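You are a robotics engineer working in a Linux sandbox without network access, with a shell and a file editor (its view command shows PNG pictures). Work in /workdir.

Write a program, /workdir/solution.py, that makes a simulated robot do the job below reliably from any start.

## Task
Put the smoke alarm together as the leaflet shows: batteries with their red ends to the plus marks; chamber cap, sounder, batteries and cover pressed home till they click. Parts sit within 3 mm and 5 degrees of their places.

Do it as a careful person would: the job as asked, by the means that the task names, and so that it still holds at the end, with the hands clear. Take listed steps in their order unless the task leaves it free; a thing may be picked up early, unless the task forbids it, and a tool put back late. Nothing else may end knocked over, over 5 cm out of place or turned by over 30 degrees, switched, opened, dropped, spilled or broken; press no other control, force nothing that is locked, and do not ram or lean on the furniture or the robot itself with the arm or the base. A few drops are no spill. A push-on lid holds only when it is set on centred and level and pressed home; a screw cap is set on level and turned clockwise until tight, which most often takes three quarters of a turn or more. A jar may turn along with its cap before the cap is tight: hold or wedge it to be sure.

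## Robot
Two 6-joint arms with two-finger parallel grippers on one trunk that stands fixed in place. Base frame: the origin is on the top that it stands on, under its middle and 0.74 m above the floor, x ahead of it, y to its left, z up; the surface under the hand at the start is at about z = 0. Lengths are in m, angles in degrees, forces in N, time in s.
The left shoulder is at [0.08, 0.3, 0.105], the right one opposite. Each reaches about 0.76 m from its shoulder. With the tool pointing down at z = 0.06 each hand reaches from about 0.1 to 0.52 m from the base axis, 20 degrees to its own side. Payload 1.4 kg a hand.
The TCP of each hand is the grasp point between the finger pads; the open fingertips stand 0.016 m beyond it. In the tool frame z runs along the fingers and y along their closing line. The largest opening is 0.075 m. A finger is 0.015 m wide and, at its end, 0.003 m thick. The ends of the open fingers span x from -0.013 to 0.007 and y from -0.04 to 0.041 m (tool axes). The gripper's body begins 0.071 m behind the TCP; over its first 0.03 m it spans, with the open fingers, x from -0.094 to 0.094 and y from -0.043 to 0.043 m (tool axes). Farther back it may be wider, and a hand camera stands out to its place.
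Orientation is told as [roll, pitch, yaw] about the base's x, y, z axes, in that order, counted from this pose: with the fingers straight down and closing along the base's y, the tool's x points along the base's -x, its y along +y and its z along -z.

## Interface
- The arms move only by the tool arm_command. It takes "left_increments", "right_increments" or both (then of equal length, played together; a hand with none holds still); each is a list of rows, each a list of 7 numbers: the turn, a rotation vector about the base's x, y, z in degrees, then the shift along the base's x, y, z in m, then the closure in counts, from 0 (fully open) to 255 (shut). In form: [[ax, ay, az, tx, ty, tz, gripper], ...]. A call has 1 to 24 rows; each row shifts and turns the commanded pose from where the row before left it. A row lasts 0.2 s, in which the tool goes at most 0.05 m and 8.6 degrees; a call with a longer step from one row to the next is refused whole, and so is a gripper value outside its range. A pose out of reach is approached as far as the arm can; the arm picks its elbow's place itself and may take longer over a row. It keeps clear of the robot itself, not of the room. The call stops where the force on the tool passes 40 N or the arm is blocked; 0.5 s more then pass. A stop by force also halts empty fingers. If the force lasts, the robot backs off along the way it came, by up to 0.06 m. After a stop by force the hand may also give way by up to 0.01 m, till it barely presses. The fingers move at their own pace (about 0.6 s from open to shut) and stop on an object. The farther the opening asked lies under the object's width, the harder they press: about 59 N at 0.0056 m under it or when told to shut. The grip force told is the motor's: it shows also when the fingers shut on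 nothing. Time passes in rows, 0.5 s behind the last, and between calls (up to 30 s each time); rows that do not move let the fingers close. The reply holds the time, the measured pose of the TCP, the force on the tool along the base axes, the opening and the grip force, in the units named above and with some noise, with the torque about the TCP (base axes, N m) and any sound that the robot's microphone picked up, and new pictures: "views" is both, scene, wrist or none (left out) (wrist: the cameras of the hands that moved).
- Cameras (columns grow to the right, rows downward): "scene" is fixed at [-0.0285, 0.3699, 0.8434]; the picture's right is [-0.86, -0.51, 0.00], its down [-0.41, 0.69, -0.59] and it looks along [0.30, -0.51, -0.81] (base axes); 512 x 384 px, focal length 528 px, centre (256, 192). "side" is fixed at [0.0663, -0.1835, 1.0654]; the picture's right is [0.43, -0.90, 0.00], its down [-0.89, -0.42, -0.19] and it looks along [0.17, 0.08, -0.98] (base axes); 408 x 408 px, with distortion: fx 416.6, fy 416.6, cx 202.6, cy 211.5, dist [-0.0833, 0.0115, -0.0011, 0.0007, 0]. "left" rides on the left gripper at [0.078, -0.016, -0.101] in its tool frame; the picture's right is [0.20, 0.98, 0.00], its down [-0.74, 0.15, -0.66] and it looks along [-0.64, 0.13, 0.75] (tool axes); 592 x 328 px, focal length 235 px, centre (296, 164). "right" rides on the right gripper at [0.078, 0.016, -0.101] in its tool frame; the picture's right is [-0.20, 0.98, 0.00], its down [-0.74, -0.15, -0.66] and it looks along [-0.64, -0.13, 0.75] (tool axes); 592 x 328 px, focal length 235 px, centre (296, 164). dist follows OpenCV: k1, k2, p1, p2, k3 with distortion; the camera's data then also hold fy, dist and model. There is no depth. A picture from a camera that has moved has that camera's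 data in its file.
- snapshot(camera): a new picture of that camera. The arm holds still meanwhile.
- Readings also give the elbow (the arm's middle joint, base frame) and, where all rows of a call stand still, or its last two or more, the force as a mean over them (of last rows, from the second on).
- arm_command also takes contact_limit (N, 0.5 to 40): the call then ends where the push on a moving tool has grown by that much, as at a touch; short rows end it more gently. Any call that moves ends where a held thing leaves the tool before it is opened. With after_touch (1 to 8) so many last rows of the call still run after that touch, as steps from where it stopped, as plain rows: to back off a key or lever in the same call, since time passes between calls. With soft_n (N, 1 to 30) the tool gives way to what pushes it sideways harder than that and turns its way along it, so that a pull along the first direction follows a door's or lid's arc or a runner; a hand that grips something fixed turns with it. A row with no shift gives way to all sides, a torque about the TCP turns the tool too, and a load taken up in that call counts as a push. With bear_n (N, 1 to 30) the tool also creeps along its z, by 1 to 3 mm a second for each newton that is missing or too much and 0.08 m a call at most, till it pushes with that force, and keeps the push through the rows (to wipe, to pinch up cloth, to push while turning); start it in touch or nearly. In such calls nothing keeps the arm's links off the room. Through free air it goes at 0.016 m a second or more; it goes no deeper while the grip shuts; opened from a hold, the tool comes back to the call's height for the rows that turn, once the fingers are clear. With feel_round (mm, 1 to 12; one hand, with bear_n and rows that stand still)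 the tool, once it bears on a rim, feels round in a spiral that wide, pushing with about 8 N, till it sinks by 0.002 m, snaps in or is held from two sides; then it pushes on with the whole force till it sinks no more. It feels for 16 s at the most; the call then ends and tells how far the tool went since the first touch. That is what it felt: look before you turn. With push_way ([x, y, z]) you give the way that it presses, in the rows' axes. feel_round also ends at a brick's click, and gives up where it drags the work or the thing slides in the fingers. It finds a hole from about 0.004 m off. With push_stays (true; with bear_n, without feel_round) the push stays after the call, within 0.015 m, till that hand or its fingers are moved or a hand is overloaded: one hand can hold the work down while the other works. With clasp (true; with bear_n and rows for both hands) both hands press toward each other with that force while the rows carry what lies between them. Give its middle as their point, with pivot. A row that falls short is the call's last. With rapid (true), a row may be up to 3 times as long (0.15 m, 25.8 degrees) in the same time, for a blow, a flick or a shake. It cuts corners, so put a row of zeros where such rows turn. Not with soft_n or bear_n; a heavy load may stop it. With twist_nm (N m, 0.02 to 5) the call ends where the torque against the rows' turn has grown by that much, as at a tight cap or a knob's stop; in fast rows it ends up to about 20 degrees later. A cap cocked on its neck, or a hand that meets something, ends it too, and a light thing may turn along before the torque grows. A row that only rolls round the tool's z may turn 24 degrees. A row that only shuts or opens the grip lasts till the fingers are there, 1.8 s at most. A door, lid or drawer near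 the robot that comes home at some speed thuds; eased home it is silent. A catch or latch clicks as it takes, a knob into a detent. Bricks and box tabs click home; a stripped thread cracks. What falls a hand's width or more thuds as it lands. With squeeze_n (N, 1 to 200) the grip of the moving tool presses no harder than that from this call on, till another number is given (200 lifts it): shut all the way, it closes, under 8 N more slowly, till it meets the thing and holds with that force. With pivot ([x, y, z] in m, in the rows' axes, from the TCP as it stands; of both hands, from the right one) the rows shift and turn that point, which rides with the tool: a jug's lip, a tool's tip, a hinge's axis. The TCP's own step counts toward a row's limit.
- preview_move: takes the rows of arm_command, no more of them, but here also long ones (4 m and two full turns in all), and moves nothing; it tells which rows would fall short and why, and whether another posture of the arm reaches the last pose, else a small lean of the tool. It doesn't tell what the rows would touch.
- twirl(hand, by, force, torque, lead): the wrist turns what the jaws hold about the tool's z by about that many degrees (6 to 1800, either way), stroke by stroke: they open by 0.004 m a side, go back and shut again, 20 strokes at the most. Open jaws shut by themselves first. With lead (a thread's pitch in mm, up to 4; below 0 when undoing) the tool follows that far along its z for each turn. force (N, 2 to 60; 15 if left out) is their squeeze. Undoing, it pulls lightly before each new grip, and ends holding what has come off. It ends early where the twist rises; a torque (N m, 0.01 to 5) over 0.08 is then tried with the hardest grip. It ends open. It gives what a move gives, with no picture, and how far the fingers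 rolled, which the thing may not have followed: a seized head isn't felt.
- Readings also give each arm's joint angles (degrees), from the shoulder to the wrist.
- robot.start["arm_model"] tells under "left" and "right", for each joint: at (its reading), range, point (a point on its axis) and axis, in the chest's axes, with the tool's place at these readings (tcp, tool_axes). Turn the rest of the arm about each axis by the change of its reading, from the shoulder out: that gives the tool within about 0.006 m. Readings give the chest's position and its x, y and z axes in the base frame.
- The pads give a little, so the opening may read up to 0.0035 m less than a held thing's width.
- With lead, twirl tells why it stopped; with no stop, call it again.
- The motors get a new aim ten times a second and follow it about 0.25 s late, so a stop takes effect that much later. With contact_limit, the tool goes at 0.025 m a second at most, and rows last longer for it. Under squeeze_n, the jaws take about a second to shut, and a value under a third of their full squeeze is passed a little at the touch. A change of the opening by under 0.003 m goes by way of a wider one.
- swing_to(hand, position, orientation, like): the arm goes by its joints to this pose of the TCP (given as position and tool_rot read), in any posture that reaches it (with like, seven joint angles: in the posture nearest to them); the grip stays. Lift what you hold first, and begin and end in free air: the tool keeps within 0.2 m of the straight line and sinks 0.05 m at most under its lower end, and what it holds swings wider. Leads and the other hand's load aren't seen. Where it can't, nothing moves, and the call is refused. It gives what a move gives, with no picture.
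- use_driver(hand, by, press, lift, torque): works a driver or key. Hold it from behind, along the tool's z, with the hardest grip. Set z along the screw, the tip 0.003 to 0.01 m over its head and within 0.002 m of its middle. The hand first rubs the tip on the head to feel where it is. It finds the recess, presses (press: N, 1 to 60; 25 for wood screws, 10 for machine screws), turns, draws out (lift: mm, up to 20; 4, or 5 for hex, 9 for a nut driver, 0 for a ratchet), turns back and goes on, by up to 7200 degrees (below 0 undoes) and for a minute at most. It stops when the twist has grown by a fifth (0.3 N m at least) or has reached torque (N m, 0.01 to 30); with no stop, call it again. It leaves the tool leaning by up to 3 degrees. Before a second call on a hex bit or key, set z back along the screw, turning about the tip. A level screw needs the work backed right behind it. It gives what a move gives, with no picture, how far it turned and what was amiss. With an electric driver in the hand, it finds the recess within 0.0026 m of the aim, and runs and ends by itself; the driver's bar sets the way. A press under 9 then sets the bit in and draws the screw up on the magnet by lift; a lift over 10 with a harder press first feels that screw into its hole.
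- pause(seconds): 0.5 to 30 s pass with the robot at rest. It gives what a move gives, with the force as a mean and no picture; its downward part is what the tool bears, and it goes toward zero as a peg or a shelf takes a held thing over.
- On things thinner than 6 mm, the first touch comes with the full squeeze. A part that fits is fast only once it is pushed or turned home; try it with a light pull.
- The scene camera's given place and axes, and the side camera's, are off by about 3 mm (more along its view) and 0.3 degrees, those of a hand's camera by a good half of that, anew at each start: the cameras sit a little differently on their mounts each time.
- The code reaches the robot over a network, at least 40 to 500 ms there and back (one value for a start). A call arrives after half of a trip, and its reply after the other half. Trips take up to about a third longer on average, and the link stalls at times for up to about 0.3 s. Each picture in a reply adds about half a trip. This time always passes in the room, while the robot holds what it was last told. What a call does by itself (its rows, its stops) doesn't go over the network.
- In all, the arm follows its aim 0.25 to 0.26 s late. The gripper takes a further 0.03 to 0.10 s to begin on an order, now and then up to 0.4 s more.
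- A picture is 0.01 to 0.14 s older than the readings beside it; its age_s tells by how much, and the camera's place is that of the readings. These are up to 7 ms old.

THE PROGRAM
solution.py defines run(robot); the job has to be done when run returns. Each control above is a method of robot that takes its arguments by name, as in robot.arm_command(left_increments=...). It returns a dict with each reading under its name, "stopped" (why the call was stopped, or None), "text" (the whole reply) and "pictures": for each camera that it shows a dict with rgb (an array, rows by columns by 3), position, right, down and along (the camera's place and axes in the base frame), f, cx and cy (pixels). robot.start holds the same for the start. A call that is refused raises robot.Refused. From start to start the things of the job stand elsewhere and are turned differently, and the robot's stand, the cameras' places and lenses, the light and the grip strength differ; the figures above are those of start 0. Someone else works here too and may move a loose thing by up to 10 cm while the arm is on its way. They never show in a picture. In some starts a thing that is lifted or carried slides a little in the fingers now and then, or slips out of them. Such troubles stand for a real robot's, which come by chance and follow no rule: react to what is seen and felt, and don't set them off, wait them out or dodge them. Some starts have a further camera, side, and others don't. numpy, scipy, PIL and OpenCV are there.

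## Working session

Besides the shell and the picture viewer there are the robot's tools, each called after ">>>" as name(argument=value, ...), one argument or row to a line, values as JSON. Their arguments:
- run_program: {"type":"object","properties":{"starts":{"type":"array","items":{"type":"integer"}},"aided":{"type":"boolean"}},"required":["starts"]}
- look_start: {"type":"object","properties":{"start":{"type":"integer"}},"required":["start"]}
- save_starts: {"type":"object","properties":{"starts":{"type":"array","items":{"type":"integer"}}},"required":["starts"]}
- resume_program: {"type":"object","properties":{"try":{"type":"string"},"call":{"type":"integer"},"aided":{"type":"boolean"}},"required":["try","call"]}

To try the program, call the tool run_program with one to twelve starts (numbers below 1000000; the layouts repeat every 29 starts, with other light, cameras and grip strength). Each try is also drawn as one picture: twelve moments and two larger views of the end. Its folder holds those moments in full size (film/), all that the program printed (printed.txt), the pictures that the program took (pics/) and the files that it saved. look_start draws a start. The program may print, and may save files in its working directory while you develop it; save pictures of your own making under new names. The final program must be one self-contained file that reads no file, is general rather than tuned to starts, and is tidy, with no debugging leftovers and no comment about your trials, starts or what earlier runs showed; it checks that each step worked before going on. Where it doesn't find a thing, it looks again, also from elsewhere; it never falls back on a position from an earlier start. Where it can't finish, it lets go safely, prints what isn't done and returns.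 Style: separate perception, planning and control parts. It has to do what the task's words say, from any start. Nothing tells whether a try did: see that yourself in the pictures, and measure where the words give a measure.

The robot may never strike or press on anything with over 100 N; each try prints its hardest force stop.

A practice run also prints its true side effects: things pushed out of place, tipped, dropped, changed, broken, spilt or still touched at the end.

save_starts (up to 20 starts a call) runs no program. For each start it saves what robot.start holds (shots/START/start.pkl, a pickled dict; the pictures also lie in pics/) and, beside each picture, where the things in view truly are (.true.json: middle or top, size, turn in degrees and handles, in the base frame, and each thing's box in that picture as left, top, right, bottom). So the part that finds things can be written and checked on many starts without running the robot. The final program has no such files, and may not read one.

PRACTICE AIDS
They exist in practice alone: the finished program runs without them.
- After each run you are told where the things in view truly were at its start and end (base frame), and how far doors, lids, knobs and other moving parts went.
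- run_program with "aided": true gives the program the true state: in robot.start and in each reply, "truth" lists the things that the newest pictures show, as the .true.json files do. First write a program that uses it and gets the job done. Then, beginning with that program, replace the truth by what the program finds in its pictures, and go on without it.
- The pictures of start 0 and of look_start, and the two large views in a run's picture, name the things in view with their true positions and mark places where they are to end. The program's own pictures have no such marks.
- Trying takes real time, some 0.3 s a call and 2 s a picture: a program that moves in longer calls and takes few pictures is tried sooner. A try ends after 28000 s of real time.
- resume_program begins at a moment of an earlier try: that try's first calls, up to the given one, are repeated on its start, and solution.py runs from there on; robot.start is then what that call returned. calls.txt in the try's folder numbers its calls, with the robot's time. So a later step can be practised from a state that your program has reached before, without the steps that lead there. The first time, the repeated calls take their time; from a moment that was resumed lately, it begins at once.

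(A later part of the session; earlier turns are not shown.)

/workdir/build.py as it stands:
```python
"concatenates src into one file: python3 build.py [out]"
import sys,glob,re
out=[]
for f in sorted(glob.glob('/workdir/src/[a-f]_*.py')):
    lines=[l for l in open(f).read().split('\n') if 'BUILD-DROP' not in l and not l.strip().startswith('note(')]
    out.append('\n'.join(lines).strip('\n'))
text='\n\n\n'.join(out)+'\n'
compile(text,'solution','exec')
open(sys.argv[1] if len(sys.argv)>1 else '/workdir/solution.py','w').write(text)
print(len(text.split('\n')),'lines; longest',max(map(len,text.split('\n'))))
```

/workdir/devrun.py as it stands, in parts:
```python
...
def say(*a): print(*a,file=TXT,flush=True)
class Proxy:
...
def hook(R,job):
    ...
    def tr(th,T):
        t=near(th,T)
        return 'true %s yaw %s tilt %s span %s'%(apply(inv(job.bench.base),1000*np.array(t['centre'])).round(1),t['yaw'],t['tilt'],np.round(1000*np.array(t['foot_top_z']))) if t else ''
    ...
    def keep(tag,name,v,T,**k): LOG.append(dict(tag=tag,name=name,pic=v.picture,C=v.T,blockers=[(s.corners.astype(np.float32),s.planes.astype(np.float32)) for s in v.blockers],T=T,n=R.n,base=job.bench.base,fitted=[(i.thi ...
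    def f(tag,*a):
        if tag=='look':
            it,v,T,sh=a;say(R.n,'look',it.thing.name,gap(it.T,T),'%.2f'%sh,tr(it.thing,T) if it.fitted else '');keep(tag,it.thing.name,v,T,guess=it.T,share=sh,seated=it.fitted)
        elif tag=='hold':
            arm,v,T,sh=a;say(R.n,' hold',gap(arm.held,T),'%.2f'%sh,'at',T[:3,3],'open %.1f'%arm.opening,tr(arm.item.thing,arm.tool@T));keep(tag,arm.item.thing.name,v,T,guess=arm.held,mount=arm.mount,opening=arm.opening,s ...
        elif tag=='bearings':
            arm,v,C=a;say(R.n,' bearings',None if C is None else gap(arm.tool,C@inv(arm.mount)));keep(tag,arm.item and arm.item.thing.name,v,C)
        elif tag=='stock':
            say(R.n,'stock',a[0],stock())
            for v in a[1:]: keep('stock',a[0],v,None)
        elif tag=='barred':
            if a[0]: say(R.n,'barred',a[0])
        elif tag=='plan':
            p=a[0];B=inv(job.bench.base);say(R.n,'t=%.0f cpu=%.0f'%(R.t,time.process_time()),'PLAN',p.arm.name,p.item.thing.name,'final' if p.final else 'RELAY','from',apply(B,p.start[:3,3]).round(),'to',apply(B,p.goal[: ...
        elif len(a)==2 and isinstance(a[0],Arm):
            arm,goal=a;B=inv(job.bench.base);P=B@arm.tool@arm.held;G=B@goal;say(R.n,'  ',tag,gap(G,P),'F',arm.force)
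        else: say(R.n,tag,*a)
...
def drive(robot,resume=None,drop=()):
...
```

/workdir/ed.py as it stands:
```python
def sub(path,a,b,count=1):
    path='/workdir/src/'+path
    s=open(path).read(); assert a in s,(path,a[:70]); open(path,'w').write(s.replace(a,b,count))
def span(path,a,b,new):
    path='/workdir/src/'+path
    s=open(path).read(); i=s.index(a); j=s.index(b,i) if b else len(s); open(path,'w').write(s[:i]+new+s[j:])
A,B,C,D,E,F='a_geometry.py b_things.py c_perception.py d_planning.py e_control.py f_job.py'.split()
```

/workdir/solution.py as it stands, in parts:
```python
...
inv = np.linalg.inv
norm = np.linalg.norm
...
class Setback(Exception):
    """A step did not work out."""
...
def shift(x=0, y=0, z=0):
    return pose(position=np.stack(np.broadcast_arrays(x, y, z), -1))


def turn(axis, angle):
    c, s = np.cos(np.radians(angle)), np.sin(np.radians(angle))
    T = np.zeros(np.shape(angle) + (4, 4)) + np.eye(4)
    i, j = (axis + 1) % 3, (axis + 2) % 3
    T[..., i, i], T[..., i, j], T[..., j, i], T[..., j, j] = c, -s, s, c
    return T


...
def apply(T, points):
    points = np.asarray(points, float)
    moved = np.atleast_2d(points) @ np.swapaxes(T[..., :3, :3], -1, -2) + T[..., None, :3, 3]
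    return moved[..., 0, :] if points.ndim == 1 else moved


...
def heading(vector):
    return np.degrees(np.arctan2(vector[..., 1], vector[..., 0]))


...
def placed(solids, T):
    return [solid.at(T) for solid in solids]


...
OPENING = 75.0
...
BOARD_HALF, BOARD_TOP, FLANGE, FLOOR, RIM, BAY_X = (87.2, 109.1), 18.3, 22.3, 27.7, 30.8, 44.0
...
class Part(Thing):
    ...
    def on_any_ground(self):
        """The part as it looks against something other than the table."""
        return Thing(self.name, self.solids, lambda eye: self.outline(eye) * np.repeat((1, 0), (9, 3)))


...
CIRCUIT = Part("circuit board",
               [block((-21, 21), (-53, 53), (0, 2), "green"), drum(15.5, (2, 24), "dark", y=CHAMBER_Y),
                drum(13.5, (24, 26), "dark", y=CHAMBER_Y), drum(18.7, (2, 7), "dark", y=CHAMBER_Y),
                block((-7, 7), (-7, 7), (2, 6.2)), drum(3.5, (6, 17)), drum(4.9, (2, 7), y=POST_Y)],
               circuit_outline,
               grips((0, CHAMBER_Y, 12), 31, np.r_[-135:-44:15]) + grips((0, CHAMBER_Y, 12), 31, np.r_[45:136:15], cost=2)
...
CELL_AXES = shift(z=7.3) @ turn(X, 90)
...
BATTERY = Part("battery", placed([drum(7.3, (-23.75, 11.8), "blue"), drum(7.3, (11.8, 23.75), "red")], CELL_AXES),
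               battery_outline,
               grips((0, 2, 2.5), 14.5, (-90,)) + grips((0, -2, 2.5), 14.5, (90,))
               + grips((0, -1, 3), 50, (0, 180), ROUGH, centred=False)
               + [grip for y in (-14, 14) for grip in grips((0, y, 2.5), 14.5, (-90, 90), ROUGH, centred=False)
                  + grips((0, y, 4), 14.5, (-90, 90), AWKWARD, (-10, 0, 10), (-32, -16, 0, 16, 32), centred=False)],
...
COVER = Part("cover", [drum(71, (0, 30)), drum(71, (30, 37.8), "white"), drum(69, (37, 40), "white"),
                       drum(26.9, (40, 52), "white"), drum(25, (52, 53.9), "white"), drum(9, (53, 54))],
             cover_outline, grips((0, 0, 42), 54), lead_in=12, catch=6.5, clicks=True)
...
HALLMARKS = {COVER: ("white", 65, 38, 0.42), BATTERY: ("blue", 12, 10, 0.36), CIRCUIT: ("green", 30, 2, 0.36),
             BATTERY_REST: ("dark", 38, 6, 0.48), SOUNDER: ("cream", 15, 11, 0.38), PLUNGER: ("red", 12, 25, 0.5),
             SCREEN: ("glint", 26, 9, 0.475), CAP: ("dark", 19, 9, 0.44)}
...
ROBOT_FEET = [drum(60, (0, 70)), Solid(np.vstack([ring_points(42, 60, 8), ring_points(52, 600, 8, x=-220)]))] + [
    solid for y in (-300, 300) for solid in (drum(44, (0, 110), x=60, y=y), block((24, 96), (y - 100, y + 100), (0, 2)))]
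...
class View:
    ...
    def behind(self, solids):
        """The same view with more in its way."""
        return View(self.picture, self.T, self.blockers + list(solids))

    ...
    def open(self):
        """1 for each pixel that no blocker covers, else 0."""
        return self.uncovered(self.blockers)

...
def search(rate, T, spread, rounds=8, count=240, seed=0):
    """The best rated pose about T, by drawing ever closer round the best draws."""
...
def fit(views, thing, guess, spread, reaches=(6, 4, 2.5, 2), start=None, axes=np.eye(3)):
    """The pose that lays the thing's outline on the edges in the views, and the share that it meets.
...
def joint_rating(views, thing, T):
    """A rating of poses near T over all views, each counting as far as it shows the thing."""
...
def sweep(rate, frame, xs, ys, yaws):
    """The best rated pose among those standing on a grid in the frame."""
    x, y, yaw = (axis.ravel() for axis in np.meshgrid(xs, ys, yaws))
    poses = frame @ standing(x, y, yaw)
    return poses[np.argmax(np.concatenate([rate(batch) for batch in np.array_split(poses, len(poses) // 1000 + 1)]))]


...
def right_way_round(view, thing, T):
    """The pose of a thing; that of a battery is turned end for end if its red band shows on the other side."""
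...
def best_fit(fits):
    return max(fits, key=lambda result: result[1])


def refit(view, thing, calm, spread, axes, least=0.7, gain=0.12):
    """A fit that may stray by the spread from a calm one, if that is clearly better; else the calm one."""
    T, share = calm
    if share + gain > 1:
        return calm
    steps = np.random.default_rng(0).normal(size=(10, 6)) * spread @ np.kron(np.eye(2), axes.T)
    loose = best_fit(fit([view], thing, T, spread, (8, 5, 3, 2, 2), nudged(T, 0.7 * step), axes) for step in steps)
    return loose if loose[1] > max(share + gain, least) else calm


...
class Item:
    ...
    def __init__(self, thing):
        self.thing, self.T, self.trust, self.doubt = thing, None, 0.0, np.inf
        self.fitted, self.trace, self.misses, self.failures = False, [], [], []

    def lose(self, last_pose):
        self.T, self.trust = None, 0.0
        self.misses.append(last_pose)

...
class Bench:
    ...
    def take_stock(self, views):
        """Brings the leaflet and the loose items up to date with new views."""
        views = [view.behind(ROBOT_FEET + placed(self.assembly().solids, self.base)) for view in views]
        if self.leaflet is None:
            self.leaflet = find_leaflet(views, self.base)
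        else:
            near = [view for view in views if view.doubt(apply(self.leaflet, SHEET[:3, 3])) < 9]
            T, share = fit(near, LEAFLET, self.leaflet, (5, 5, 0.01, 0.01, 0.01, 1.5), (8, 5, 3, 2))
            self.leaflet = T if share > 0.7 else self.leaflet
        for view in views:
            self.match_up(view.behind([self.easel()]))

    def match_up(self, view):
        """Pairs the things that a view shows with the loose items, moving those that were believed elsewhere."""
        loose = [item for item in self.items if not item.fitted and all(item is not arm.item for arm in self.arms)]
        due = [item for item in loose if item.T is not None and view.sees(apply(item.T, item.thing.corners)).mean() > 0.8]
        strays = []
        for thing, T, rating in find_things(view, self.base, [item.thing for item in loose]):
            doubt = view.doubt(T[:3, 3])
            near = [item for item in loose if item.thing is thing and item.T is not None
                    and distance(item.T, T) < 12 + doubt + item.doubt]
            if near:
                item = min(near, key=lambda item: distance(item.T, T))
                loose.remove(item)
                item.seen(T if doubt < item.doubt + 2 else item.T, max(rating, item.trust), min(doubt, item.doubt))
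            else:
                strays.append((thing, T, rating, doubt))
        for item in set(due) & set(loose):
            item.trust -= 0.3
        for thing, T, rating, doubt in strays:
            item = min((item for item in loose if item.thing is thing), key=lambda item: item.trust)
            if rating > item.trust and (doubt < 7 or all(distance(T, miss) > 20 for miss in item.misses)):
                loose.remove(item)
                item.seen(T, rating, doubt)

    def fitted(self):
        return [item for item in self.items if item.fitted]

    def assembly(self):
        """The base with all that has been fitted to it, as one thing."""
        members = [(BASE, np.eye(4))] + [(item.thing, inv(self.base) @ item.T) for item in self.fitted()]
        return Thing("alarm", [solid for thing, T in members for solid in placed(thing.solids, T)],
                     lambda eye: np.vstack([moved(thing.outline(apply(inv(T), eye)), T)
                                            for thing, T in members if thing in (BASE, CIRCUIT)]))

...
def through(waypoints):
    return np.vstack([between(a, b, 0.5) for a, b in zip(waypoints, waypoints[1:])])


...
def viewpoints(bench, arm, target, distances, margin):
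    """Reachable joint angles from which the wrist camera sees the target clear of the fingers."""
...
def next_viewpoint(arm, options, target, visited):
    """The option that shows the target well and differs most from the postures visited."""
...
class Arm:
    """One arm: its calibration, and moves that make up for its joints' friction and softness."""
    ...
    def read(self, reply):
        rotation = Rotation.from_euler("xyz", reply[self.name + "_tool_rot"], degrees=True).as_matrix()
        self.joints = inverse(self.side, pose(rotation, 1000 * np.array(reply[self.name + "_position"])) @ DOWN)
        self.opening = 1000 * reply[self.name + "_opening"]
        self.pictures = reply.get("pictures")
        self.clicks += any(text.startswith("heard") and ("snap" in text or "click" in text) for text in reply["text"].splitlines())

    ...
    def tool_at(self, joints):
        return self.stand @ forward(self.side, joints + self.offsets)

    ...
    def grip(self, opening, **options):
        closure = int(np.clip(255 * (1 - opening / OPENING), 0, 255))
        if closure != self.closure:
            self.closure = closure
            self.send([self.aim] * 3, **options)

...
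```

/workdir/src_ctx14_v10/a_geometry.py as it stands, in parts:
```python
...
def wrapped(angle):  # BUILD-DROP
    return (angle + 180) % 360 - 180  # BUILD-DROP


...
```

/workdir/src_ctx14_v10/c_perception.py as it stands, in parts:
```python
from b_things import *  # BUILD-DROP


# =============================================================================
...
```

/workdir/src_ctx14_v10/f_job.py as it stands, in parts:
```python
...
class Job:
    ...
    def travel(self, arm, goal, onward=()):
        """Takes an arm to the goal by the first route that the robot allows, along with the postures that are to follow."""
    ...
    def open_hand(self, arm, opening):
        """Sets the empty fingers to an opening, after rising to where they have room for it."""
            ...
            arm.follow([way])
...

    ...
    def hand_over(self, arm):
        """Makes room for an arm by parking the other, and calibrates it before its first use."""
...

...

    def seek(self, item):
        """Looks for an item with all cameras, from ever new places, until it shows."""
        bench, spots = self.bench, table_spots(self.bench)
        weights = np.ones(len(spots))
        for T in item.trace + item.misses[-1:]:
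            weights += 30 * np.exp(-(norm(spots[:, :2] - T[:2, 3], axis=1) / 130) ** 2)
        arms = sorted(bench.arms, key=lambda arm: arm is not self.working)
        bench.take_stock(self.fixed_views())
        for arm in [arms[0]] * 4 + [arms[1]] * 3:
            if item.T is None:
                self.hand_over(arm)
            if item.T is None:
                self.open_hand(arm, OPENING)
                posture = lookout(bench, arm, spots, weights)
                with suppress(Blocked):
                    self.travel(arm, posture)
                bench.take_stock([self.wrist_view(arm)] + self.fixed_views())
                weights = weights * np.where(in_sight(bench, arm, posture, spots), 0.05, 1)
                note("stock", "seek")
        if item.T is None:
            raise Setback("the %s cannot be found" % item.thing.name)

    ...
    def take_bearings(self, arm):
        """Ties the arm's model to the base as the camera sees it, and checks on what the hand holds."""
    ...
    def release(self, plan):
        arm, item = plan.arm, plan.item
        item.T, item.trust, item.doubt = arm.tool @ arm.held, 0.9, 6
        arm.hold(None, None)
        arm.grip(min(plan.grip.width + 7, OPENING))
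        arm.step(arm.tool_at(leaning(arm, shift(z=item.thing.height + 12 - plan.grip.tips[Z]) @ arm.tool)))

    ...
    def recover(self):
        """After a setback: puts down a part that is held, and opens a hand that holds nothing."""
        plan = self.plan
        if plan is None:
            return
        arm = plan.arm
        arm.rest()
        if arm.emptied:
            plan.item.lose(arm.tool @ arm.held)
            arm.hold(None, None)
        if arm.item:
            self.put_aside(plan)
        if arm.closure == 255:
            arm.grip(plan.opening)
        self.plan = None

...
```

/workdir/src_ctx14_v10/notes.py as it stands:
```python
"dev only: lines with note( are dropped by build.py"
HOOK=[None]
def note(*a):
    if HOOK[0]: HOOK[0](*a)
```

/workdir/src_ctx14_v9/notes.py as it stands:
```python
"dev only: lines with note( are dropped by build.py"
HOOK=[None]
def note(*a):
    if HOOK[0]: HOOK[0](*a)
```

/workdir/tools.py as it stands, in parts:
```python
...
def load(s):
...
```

```bash
cd /workdir && python3 - <<'E'
from ed import *
sub(C,'''def refit(view, thing, calm''','''def find_fallen(views, part, base):
    """The pose of a part that lies on the base or leans on it, as views from several sides show it, or None."""
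    size, spread, trials = HALLMARKS[part][1], (6, 6, 6, 10, 10, 0.01 if part.round else 12), []
    xs, ys = (np.arange(-half - size, half + size, max(size / 4, 7)) for half in BOARD_HALF)
    for yaw, height in product([0] if part.round else range(0, 360, 60), (9, 20, 31, 42, 53)):
        frame = base @ shift(z=height)
        T = sweep(joint_rating(views, part, frame @ turn(Z, yaw)), frame, xs, ys, (yaw - 15, yaw + 15))
        trials.append(search(joint_rating(views, part, T), T, spread, 5, 80))
    starts = [right_way_round(views[0], part, T) for T, _ in sorted(trials, key=lambda trial: -trial[1])[:6]]
    T, share = best_fit(fit(views, part.on_any_ground(), T, spread, (10, 7, 5, 3, 2, 2)) for T in starts)
    if part is BATTERY:
        T = T @ CELL_AXES @ turn(Z, -heading(T[Z, [Z, X]])) @ inv(CELL_AXES)
    note("fallen", part, views, T, share, joint_rating(views, part, T)(T))
    return T if share > 0.5 and T[Z, 3] > 4 and joint_rating(views, part, T)(T) > 0.38 else None


def refit(view, thing, calm''')
sub(C,"from b_things import *  # BUILD-DROP\n","from b_things import *  # BUILD-DROP\nfrom notes import note  # BUILD-DROP\n")
sub(D,'''        self.fitted, self.trace, self.misses, self.failures = False, [], [], []
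''','''        self.fitted, self.slipped, self.trace, self.misses, self.failures = False, False, [], [], []

    @property
    def perched(self):
        """Whether it has slipped out of a hand and landed on something."""
        return self.slipped and self.T is not None and self.T[Z, 3] > 4
''')
sub(D,'''        views = [view.behind(ROBOT_FEET + placed(self.assembly().solids, self.base)) for view in views]
''','''        perched = [solid for item in self.items if item.perched for solid in placed(item.thing.solids, item.T)]
        views = [view.behind(ROBOT_FEET + placed(self.assembly().solids, self.base) + perched) for view in views]
''')
sub(D,'''        loose = [item for item in self.items if not item.fitted and all(item is not arm.item for arm in self.arms)]
''','''        loose = [item for item in self.items if not (item.fitted or item.perched or any(item is arm.item for arm in self.arms))]
''')
sub(F,'''    def seek(self, item):
        """Looks for an item with all cameras, from ever new places, until it shows."""
''','''    def search_base(self, item):
        """Looks at the base from two sides for an item that may have fallen on it."""
        bench, arm, part, views, visited = self.bench, self.main, item.thing, [], []
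        colours = {solid.colour for solid in part.solids} - {None}
        alike = [solid for other in bench.fitted() for solid in placed(other.thing.solids, other.T) if solid.colour in colours]
        target = apply(bench.base, (0, 0, FLOOR))
        self.hand_over(arm)
        self.open_hand(arm, OPENING)
        options = viewpoints(bench, arm, target, (230, 280, 350), part.height + 10)
        for _ in range(2):
            self.travel(arm, next_viewpoint(arm, options, target, visited))
            visited.append(arm.joints)
            views.append(self.take_bearings(arm).behind(alike))
        item.T, item.doubt = find_fallen(views, part, bench.base), 4

    def seek(self, item):
        """Looks for an item with all cameras, from ever new places, until it shows."""
''')
sub(F,'''        if item.T is None:
            self.seek(item)
''','''        if item.T is None and item.slipped:
            with suppress(Blocked):
                self.search_base(item)
        if item.T is None:
            self.seek(item)
''')
sub(F,'''            plan.item.lose(arm.tool @ arm.held)
''','''            plan.item.lose(arm.tool @ arm.held)
            plan.item.slipped = True
''')
sub(F,'''        item.T, item.trust, item.doubt = arm.tool @ arm.held, 0.9, 6
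''','''        item.T, item.trust, item.doubt, item.slipped = arm.tool @ arm.held, 0.9, 6, False
''')
s=open('devrun.py').read()
s=s.replace("        elif tag=='barred':","""        elif tag=='fallen':
            p,vs,T,sh,r=a;P=inv(job.bench.base)@T;say(R.n,'fallen',p.name,apply(P,(0,0,p.height/2)).round(1),'yaw %.0f tilt %.0f share %.2f rating %.2f'%(wrapped(heading(T[:3,0])-90),np.degrees(np.arccos(min(1,T[2,2]))),sh,r),tr(p,T),'cpu %.0f'%time.process_time())
            for v in vs: keep(tag,p.name,v,T)
        elif tag=='barred':""")
open('devrun.py','w').write(s)
E
cat > tmp/drop_test.py <<'E'
import sys,os; sys.path.insert(0,'/workdir')
from devrun import *
import f_job
def run(robot):
    s=int(os.getcwd().split('start')[-1]);rng=np.random.default_rng(s+1000*int(os.getcwd().split('/')[-1][:3]))
    todo={CIRCUIT:[rng.uniform(20,130)],BATTERY:[rng.uniform(45,115),rng.uniform(45,115)],COVER:[rng.uniform(70,165)]}
    f_job.ATTEMPTS=7
    insert,follow,install=Job.insert,Arm.follow,Job.install;state={}
    def new_install(job,part,*a):
        state['d']=todo[part].pop() if todo.get(part) else None
        try: install(job,part,*a)
        except Setback as e:
            say('GAVE UP',e);job.recover()
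            if part is CIRCUIT: raise
    def new_insert(job,plan):
        state['job']=job if state['d'] else None
        try: return insert(job,plan)
        finally: state['job']=None
    def new_follow(arm,legs):
        job=state.get('job')
        if not job: return follow(arm,legs)
        d,state['d'],state['job']=state['d'],None,None
        P=through(np.vstack(legs));pos=(inv(job.bench.base)@arm.tool_at(P)@arm.held)[:,:3,3];r=norm(pos[:,:2],axis=1)
        k=max(np.argmax(r<max(d,r.min()+2)),np.argmax(pos[:,2]>min(55,pos[:,2].max()-1)))
        follow(arm,[P[:k+2]]);say('DROP',arm.item.thing.name,pos[k].round())
        item,arm.item=arm.item,None;arm.grip(min(arm.opening+8,75));arm.grip(0);arm.item=item
        raise Setback('dropped on purpose')
    Job.insert,Arm.follow,Job.install=new_insert,new_follow,new_install
    import io,contextlib
    with contextlib.redirect_stdout(io.StringIO()): drive(robot)
E
cp tmp/drop_test.py solution.py; cat > x3.py <<'E'
import sys,json;sys.path.insert(0,'src')
from dv import *
from f_job import *
from PIL import Image
import notes
def pic(run,n):
    j=json.load(open(f'runs/{run}/pics/{n}.json'));j['rgb']=np.array(Image.open(f'runs/{run}/pics/{n}.png').convert('RGB'));return j
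print(open('runs/086_start546/pics/053_right.json').read()[:400])
E
python3 x3.py
```

```text
{"position": [0.2929, -0.0389, 0.1802], "right": [-0.9743, 0.225, -0.0043], "down": [0.164, 0.7229, 0.6713], "along": [0.1542, 0.6534, -0.7412], "f": 235.2, "cx": 296.0, "cy": 164.0, "age_s": 0.026}
```

>>> run_program(
  starts=[14,22,532,534,554,555],
  aided=true,
)

```text
start 14: the program ran to its end; ended at 245 s after 116 calls; force stops 0; side effects: none; picture: runs/087_start14/film.png
truly, at the start (base frame, m): circuit board middle [0.298, -0.008, 0.013], turned -21.0 degrees; insect screen middle [0.125, -0.17, 0.005], turned 54.0 degrees; red test plunger middle [0.184, 0.115, 0.022], turned -47.0 degrees; chamber cap middle [0.408, -0.063, 0.006], turned -72.0 degrees; sounder middle [0.307, -0.084, 0.008], turned -126.0 degrees; blue battery middle [0.144, -0.269, 0.007], turned -21.0 degrees; blue battery middle [0.452, -0.335, 0.007], turned -131.0 degrees; alarm cover middle [0.414, -0.497, 0.027], turned -86.0 degrees; battery rest middle [0.265, -0.425, 0.006], turned -90.0 degrees; leaflet middle [0.622, -0.217, 0.133], turned -93.0 degrees
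truly, at the end (base frame, m): circuit board middle [0.353, -0.144, 0.036], turned -69.0 degrees; insect screen middle [0.125, -0.17, 0.005], turned 54.0 degrees; red test plunger middle [0.184, 0.115, 0.022], turned -47.0 degrees; chamber cap middle [0.408, -0.063, 0.006], turned -72.0 degrees; sounder middle [0.307, -0.084, 0.008], turned -126.0 degrees; blue battery middle [0.144, -0.269, 0.007], turned -21.0 degrees; blue battery middle [0.452, -0.335, 0.007], turned -131.0 degrees; alarm cover middle [0.414, -0.497, 0.027], turned -86.0 degrees; battery rest middle [0.265, -0.425, 0.006], turned -90.0 degrees; leaflet middle [0.622, -0.217, 0.133], turned -93.0 degrees

start 22: the program ran to its end; ended at 162 s after 80 calls; force stops 0; side effects: none; picture: runs/087_start22/film.png
truly, at the start (base frame, m): circuit board middle [0.372, 0.02, 0.013], turned -47.0 degrees; insect screen middle [0.123, -0.125, 0.005], turned -135.0 degrees; red test plunger middle [0.468, -0.251, 0.022], turned 135.0 degrees; chamber cap middle [0.435, -0.095, 0.006], turned 68.0 degrees; sounder middle [0.363, 0.171, 0.008], turned 173.0 degrees; blue battery middle [0.213, -0.026, 0.007], turned -165.0 degrees; blue battery middle [0.19, -0.418, 0.007], turned -105.0 degrees; alarm cover middle [0.348, -0.537, 0.027], turned 20.0 degrees; battery rest middle [0.265, -0.375, 0.006], turned -90.0 degrees; leaflet middle [0.621, -0.069, 0.133], turned -89.0 degrees
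truly, at the end (base frame, m): circuit board middle [0.371, -0.112, 0.031], turned -29.0 degrees; insect screen middle [0.123, -0.125, 0.005], turned -135.0 degrees; red test plunger middle [0.468, -0.251, 0.022], turned 135.0 degrees; chamber cap middle [0.435, -0.095, 0.006], turned 68.0 degrees; sounder middle [0.363, 0.171, 0.008], turned 173.0 degrees; blue battery middle [0.213, -0.026, 0.007], turned -165.0 degrees; blue battery middle [0.19, -0.418, 0.007], turned -105.0 degrees; alarm cover middle [0.348, -0.537, 0.027], turned 20.0 degrees; battery rest middle [0.265, -0.375, 0.006], turned -90.0 degrees

start 532: the program ran to its end; ended at 243 s after 112 calls; force stops 0; side effects: none; picture: runs/087_start532/film.png
truly, at the start (base frame, m): circuit board middle [0.218, 0.448, 0.013], turned 26.0 degrees; insect screen middle [0.279, 0.357, 0.005], turned 91.0 degrees; red test plunger middle [0.44, 0.423, 0.022], turned 62.0 degrees; chamber cap middle [0.416, 0.351, 0.006], turned -22.0 degrees; sounder middle [0.435, 0.262, 0.008], turned 80.0 degrees; blue battery middle [0.176, 0.334, 0.007], turned 135.0 degrees; blue battery middle [0.136, 0.03, 0.007], turned -4.0 degrees; alarm cover middle [0.318, -0.146, 0.027], turned 178.0 degrees; leaflet middle [0.577, 0.119, 0.133], turned -93.0 degrees; battery rest middle [0.265, 0.025, 0.006], turned -90.0 degrees; white pizza box lid flap middle [0.21, -0.682, 0.002], turned to 0.0 degrees (shut 90.0, open 0.0)
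truly, at the end (base frame, m): circuit board middle [0.314, 0.311, 0.031], turned -16.0 degrees; insect screen middle [0.279, 0.357, 0.005], turned 91.0 degrees; red test plunger middle [0.44, 0.423, 0.022], turned 62.0 degrees; chamber cap middle [0.416, 0.351, 0.006], turned -22.0 degrees; sounder middle [0.435, 0.262, 0.008], turned 80.0 degrees; blue battery middle [0.176, 0.334, 0.007], turned 135.0 degrees; blue battery middle [0.136, 0.03, 0.007], turned -4.0 degrees; alarm cover middle [0.318, -0.146, 0.027], turned 178.0 degrees; battery rest middle [0.265, 0.025, 0.006], turned -90.0 degrees; white pizza box lid flap middle [0.21, -0.682, 0.002], turned to 0.0 degrees (shut 90.0, open 0.0); leaflet middle [0.577, 0.119, 0.133], turned -93.0 degrees
truly, parts that move: white pizza box lid flap turns from 90 (shut) to 0 (open) degrees: 0 at the start, 0 to 0 on the way, 0 at the end

start 534: the program ran to its end; ended at 242 s after 119 calls; force stops 0; side effects: none; picture: runs/087_start534/film.png
truly, at the start (base frame, m): circuit board middle [0.189, 0.034, 0.013], turned -156.0 degrees; insect screen middle [0.046, -0.175, 0.005], turned -90.0 degrees; red test plunger middle [0.101, -0.063, 0.022], turned 109.0 degrees; chamber cap middle [0.329, 0.036, 0.006], turned -162.0 degrees; sounder middle [0.082, 0.09, 0.008], turned 163.0 degrees; blue battery middle [0.242, -0.445, 0.007], turned 151.0 degrees; blue battery middle [0.304, -0.337, 0.007], turned -52.0 degrees; alarm cover middle [0.296, -0.591, 0.027], turned 160.0 degrees; leaflet middle [0.519, -0.107, 0.133], turned -88.0 degrees; battery rest middle [0.165, -0.375, 0.006], turned -90.0 degrees
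truly, at the end (base frame, m): circuit board middle [0.228, -0.182, 0.047], turned -86.0 degrees; insect screen middle [0.046, -0.175, 0.005], turned -90.0 degrees; red test plunger middle [0.101, -0.063, 0.022], turned 109.0 degrees; sounder middle [0.082, 0.09, 0.008], turned 163.0 degrees; blue battery middle [0.242, -0.445, 0.007], turned 151.0 degrees; blue battery middle [0.304, -0.337, 0.007], turned -52.0 degrees; alarm cover middle [0.296, -0.591, 0.027], turned 160.0 degrees; battery rest middle [0.165, -0.375, 0.006], turned -90.0 degrees; leaflet middle [0.519, -0.107, 0.133], turned -88.0 degrees

start 554: the program ran to its end; ended at 250 s after 113 calls; force stops 0; side effects: none; picture: runs/087_start554/film.png
truly, at the start (base frame, m): circuit board middle [0.294, 0.001, 0.013], turned -66.0 degrees; insect screen middle [0.184, -0.26, 0.005], turned -83.0 degrees; red test plunger middle [0.177, 0.164, 0.022], turned -141.0 degrees; chamber cap middle [0.44, 0.053, 0.006], turned -121.0 degrees; sounder middle [0.452, -0.339, 0.008], turned 1.0 degrees; blue battery middle [0.428, -0.398, 0.007], turned 68.0 degrees; blue battery middle [0.332, -0.425, 0.011], turned 127.0 degrees; alarm cover middle [0.427, -0.658, 0.027], turned -21.0 degrees; battery rest middle [0.317, -0.478, 0.006], turned -78.0 degrees; leaflet middle [0.603, -0.144, 0.133], turned -87.0 degrees
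truly, at the end (base frame, m): circuit board middle [0.326, -0.208, 0.048], turned -75.0 degrees; insect screen middle [0.184, -0.26, 0.005], turned -83.0 degrees; red test plunger middle [0.177, 0.164, 0.022], turned -141.0 degrees; chamber cap middle [0.44, 0.053, 0.006], turned -121.0 degrees; sounder middle [0.452, -0.339, 0.008], turned 1.0 degrees; blue battery middle [0.428, -0.398, 0.007], turned 68.0 degrees; blue battery middle [0.332, -0.425, 0.011], turned 127.0 degrees; alarm cover middle [0.427, -0.658, 0.027], turned -21.0 degrees; battery rest middle [0.317, -0.478, 0.006], turned -78.0 degrees

start 555: the program ran to its end; ended at 679 s after 387 calls; force stops 0; side effects: none; picture: runs/087_start555/film.png
truly, at the start (base frame, m): circuit board middle [0.48, 0.015, 0.013], turned 166.0 degrees; insect screen middle [0.144, -0.084, 0.005], turned -27.0 degrees; red test plunger middle [0.457, -0.073, 0.022], turned 55.0 degrees; chamber cap middle [0.343, 0.083, 0.006], turned -125.0 degrees; sounder middle [0.328, 0.151, 0.008], turned -165.0 degrees; blue battery middle [0.282, -0.044, 0.007], turned 102.0 degrees; blue battery middle [0.126, -0.156, 0.007], turned 21.0 degrees; alarm cover middle [0.379, -0.525, 0.027], turned -91.0 degrees; battery rest middle [0.265, -0.375, 0.006], turned -90.0 degrees; leaflet middle [0.618, -0.268, 0.133], turned -90.0 degrees
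truly, at the end (base frame, m): circuit board middle [0.32, -0.191, 0.043], turned -90.0 degrees; insect screen middle [0.321, -0.222, 0.042], turned -27.0 degrees; red test plunger middle [0.32, -0.191, 0.058], turned -6.0 degrees; chamber cap middle [0.32, -0.223, 0.053], turned 85.0 degrees; sounder middle [0.32, -0.159, 0.04], turned 149.0 degrees; blue battery middle [0.29, -0.108, 0.025], turned 27.0 degrees; blue battery middle [0.364, -0.19, 0.037], turned -90.0 degrees; alarm cover middle [0.393, -0.391, 0.027], turned -18.0 degrees; battery rest middle [0.263, -0.375, 0.006], turned -90.0 degrees; leaflet middle [0.618, -0.268, 0.133], turned -90.0 degrees
```

```bash
cd /workdir && cp tmp/built_v10.py solution.py; for d in runs/087_*; do echo $d; grep -E "DROP|fallen|Setback|GAVE" $d/dev.txt | sed -E 's/ +/ /g; s/^[0-9]+ //' | cut -c1-170 | awk '/DROP/{n=0} {n++} n<=6 && !/purpose/'; done
```

```text
runs/087_start14
DROP circuit board [17. 79. 72.]
fallen circuit board [33.6 95.8 36.9] yaw -70 tilt 13 share 0.80 rating 0.80 true [33.3 95.7 36. ] yaw -69.0 tilt 13 span [11. 60.] cpu 18
Setback: the circuit board is not where it was 
fallen circuit board [33.4 96. 36.6] yaw -70 tilt 13 share 0.83 rating 0.78 true [33.3 95.7 36. ] yaw -69.0 tilt 13 span [11. 60.] cpu 27
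Setback: the circuit board is not where it was 
runs/087_start22
DROP circuit board [52. 87. 80.]
fallen circuit board [51.5 78.3 31.4] yaw -29 tilt 0 share 0.76 rating 0.76 true [49.9 77. 31. ] yaw -29.0 tilt 0 span [18. 44.] cpu 18
Setback: the circuit board is not where it was 
Setback: the circuit board is not where it was 
Setback: the circuit board is not where it was 
runs/087_start532
DROP circuit board [-3. 89. 65.]
fallen circuit board [ -5.8 100.5 31.7] yaw -15 tilt 1 share 0.79 rating 0.82 true [ -7.2 101.9 31. ] yaw -16.0 tilt 0 span [18. 44.] cpu 18
Setback: the circuit board is not where it was 
fallen circuit board [ -5.9 100.3 31.9] yaw -15 tilt 1 share 0.83 rating 0.80 true [ -7.2 101.9 31. ] yaw -16.0 tilt 0 span [18. 44.] cpu 27
Setback: the circuit board is not where it was 
runs/087_start534
DROP circuit board [ 5. 20. 70.]
fallen circuit board [ 8.5 7.6 47.3] yaw -85 tilt 5 share 0.82 rating 0.82 true [ 9.1 7.6 47. ] yaw -86.0 tilt 5 span [30. 64.] cpu 18
Setback: the circuit board is not where it was 
fallen circuit board [ 8.3 7.5 47.4] yaw -85 tilt 5 share 0.81 rating 0.82 true [ 9.1 7.6 47. ] yaw -86.0 tilt 5 span [30. 64.] cpu 27
Setback: the circuit board is not where it was 
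runs/087_start554
DROP circuit board [10. 38. 65.]
fallen circuit board [ 6.2 31.6 49.1] yaw -75 tilt 9 share 0.83 rating 0.80 true [ 5.2 30.7 48. ] yaw -75.0 tilt 8 span [27. 69.] cpu 19
Setback: the circuit board is not where it was 
fallen circuit board [ 6.1 31.6 49.2] yaw -75 tilt 8 share 0.82 rating 0.83 true [ 5.2 30.7 48. ] yaw -75.0 tilt 8 span [27. 69.] cpu 28
Setback: the circuit board is not where it was 
runs/087_start555
DROP circuit board [ 41. 14. 100.]
fallen circuit board [137.5 39.1 28.6] yaw 157 tilt 16 share 0.46 rating 0.52 true [144.6 45.4 13. ] yaw 151.0 tilt 0 span [ 0. 26.] cpu 19
DROP battery [-34. 83. 81.]
fallen battery [-29.3 82.7 24. ] yaw 25 tilt 2 share 0.83 rating 0.89 true [-31. 81.4 25. ] yaw 27.0 tilt 1 span [18. 33.] cpu 42
Setback: the battery is not where it was 
fallen battery [-29.5 82.6 24.4] yaw 26 tilt 1 share 0.78 rating 0.89 true [-31. 81.4 25. ] yaw 27.0 tilt 1 span [18. 33.] cpu 53
Setback: the battery is not where it was 
DROP cover [ 29. -128. 104.]
Setback: attempt to get argmax of an empty sequence Traceback (most recent call last):
Setback: attempt to get argmax of an empty sequence Traceback (most recent call last):
Setback: attempt to get argmax of an empty sequence Traceback (most recent call last):
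Setback: attempt to get argmax of an empty sequence Traceback (most recent call last):
```

```bash
cd /workdir && cmp solution.py tmp/built_v10.py && echo same && ls src && wc -l src/* solution.py && cat ed.py && cat build.py && diff -r src src_ctx14_v10 | head -200
```

```text
same
__pycache__
a_geometry.py
b_things.py
c_perception.py
d_planning.py
e_control.py
f_job.py
notes.py
      0 src/__pycache__
    288 src/a_geometry.py
    308 src/b_things.py
    474 src/c_perception.py
    458 src/d_planning.py
    220 src/e_control.py
    447 src/f_job.py
      4 src/notes.py
   2128 solution.py
   4327 totalwc: src/__pycache__: Is a directory
```

```bash
cd /workdir && cat ed.py && cat build.py && diff -r -x __pycache__ src_ctx14_v10 src | head -200
```

```text
def sub(path,a,b,count=1):
    path='/workdir/src/'+path
    s=open(path).read(); assert a in s,(path,a[:70]); open(path,'w').write(s.replace(a,b,count))
def span(path,a,b,new):
    path='/workdir/src/'+path
    s=open(path).read(); i=s.index(a); j=s.index(b,i) if b else len(s); open(path,'w').write(s[:i]+new+s[j:])
A,B,C,D,E,F='a_geometry.py b_things.py c_perception.py d_planning.py e_control.py f_job.py'.split()
"concatenates src into one file: python3 build.py [out]"
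import sys,glob,re
out=[]
for f in sorted(glob.glob('/workdir/src/[a-f]_*.py')):
    lines=[l for l in open(f).read().split('\n') if 'BUILD-DROP' not in l and not l.strip().startswith('note(')]
    out.append('\n'.join(lines).strip('\n'))
text='\n\n\n'.join(out)+'\n'
compile(text,'solution','exec')
open(sys.argv[1] if len(sys.argv)>1 else '/workdir/solution.py','w').write(text)
print(len(text.split('\n')),'lines; longest',max(map(len,text.split('\n'))))
diff -r -x __pycache__ src_ctx14_v10/c_perception.py src/c_perception.py
1a2
> from notes import note  # BUILD-DROP
407a409,424
> 
> 
> def find_fallen(views, part, base):
>     """The pose of a part that lies on the base or leans on it, as views from several sides show it, or None."""
>     size, spread, trials = HALLMARKS[part][1], (6, 6, 6, 10, 10, 0.01 if part.round else 12), []
>     xs, ys = (np.arange(-half - size, half + size, max(size / 4, 7)) for half in BOARD_HALF)
>     for yaw, height in product([0] if part.round else range(0, 360, 60), (9, 20, 31, 42, 53)):
>         frame = base @ shift(z=height)
>         T = sweep(joint_rating(views, part, frame @ turn(Z, yaw)), frame, xs, ys, (yaw - 15, yaw + 15))
>         trials.append(search(joint_rating(views, part, T), T, spread, 5, 80))
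>     starts = [right_way_round(views[0], part, T) for T, _ in sorted(trials, key=lambda trial: -trial[1])[:6]]
>     T, share = best_fit(fit(views, part.on_any_ground(), T, spread, (10, 7, 5, 3, 2, 2)) for T in starts)
>     if part is BATTERY:
>         T = T @ CELL_AXES @ turn(Z, -heading(T[Z, [Z, X]])) @ inv(CELL_AXES)
>     note("fallen", part, views, T, share, joint_rating(views, part, T)(T))
>     return T if share > 0.5 and T[Z, 3] > 4 and joint_rating(views, part, T)(T) > 0.38 else None
diff -r -x __pycache__ src_ctx14_v10/d_planning.py src/d_planning.py
22c22,27
<         self.fitted, self.trace, self.misses, self.failures = False, [], [], []
---
>         self.fitted, self.slipped, self.trace, self.misses, self.failures = False, False, [], [], []
> 
>     @property
>     def perched(self):
>         """Whether it has slipped out of a hand and landed on something."""
>         return self.slipped and self.T is not None and self.T[Z, 3] > 4
45c50,51
<         views = [view.behind(ROBOT_FEET + placed(self.assembly().solids, self.base)) for view in views]
---
>         perched = [solid for item in self.items if item.perched for solid in placed(item.thing.solids, item.T)]
>         views = [view.behind(ROBOT_FEET + placed(self.assembly().solids, self.base) + perched) for view in views]
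57c63
<         loose = [item for item in self.items if not item.fitted and all(item is not arm.item for arm in self.arms)]
---
>         loose = [item for item in self.items if not (item.fitted or item.perched or any(item is arm.item for arm in self.arms))]
diff -r -x __pycache__ src_ctx14_v10/f_job.py src/f_job.py
113a114,128
>     def search_base(self, item):
>         """Looks at the base from two sides for an item that may have fallen on it."""
>         bench, arm, part, views, visited = self.bench, self.main, item.thing, [], []
>         colours = {solid.colour for solid in part.solids} - {None}
>         alike = [solid for other in bench.fitted() for solid in placed(other.thing.solids, other.T) if solid.colour in colours]
>         target = apply(bench.base, (0, 0, FLOOR))
>         self.hand_over(arm)
>         self.open_hand(arm, OPENING)
>         options = viewpoints(bench, arm, target, (230, 280, 350), part.height + 10)
>         for _ in range(2):
>             self.travel(arm, next_viewpoint(arm, options, target, visited))
>             visited.append(arm.joints)
>             views.append(self.take_bearings(arm).behind(alike))
>         item.T, item.doubt = find_fallen(views, part, bench.base), 4
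> 
203c218
<         item.T, item.trust, item.doubt = arm.tool @ arm.held, 0.9, 6
---
>         item.T, item.trust, item.doubt, item.slipped = arm.tool @ arm.held, 0.9, 6, False
315a331
>             plan.item.slipped = True
358a375,377
>         if item.T is None and item.slipped:
>             with suppress(Blocked):
>                 self.search_base(item)
```

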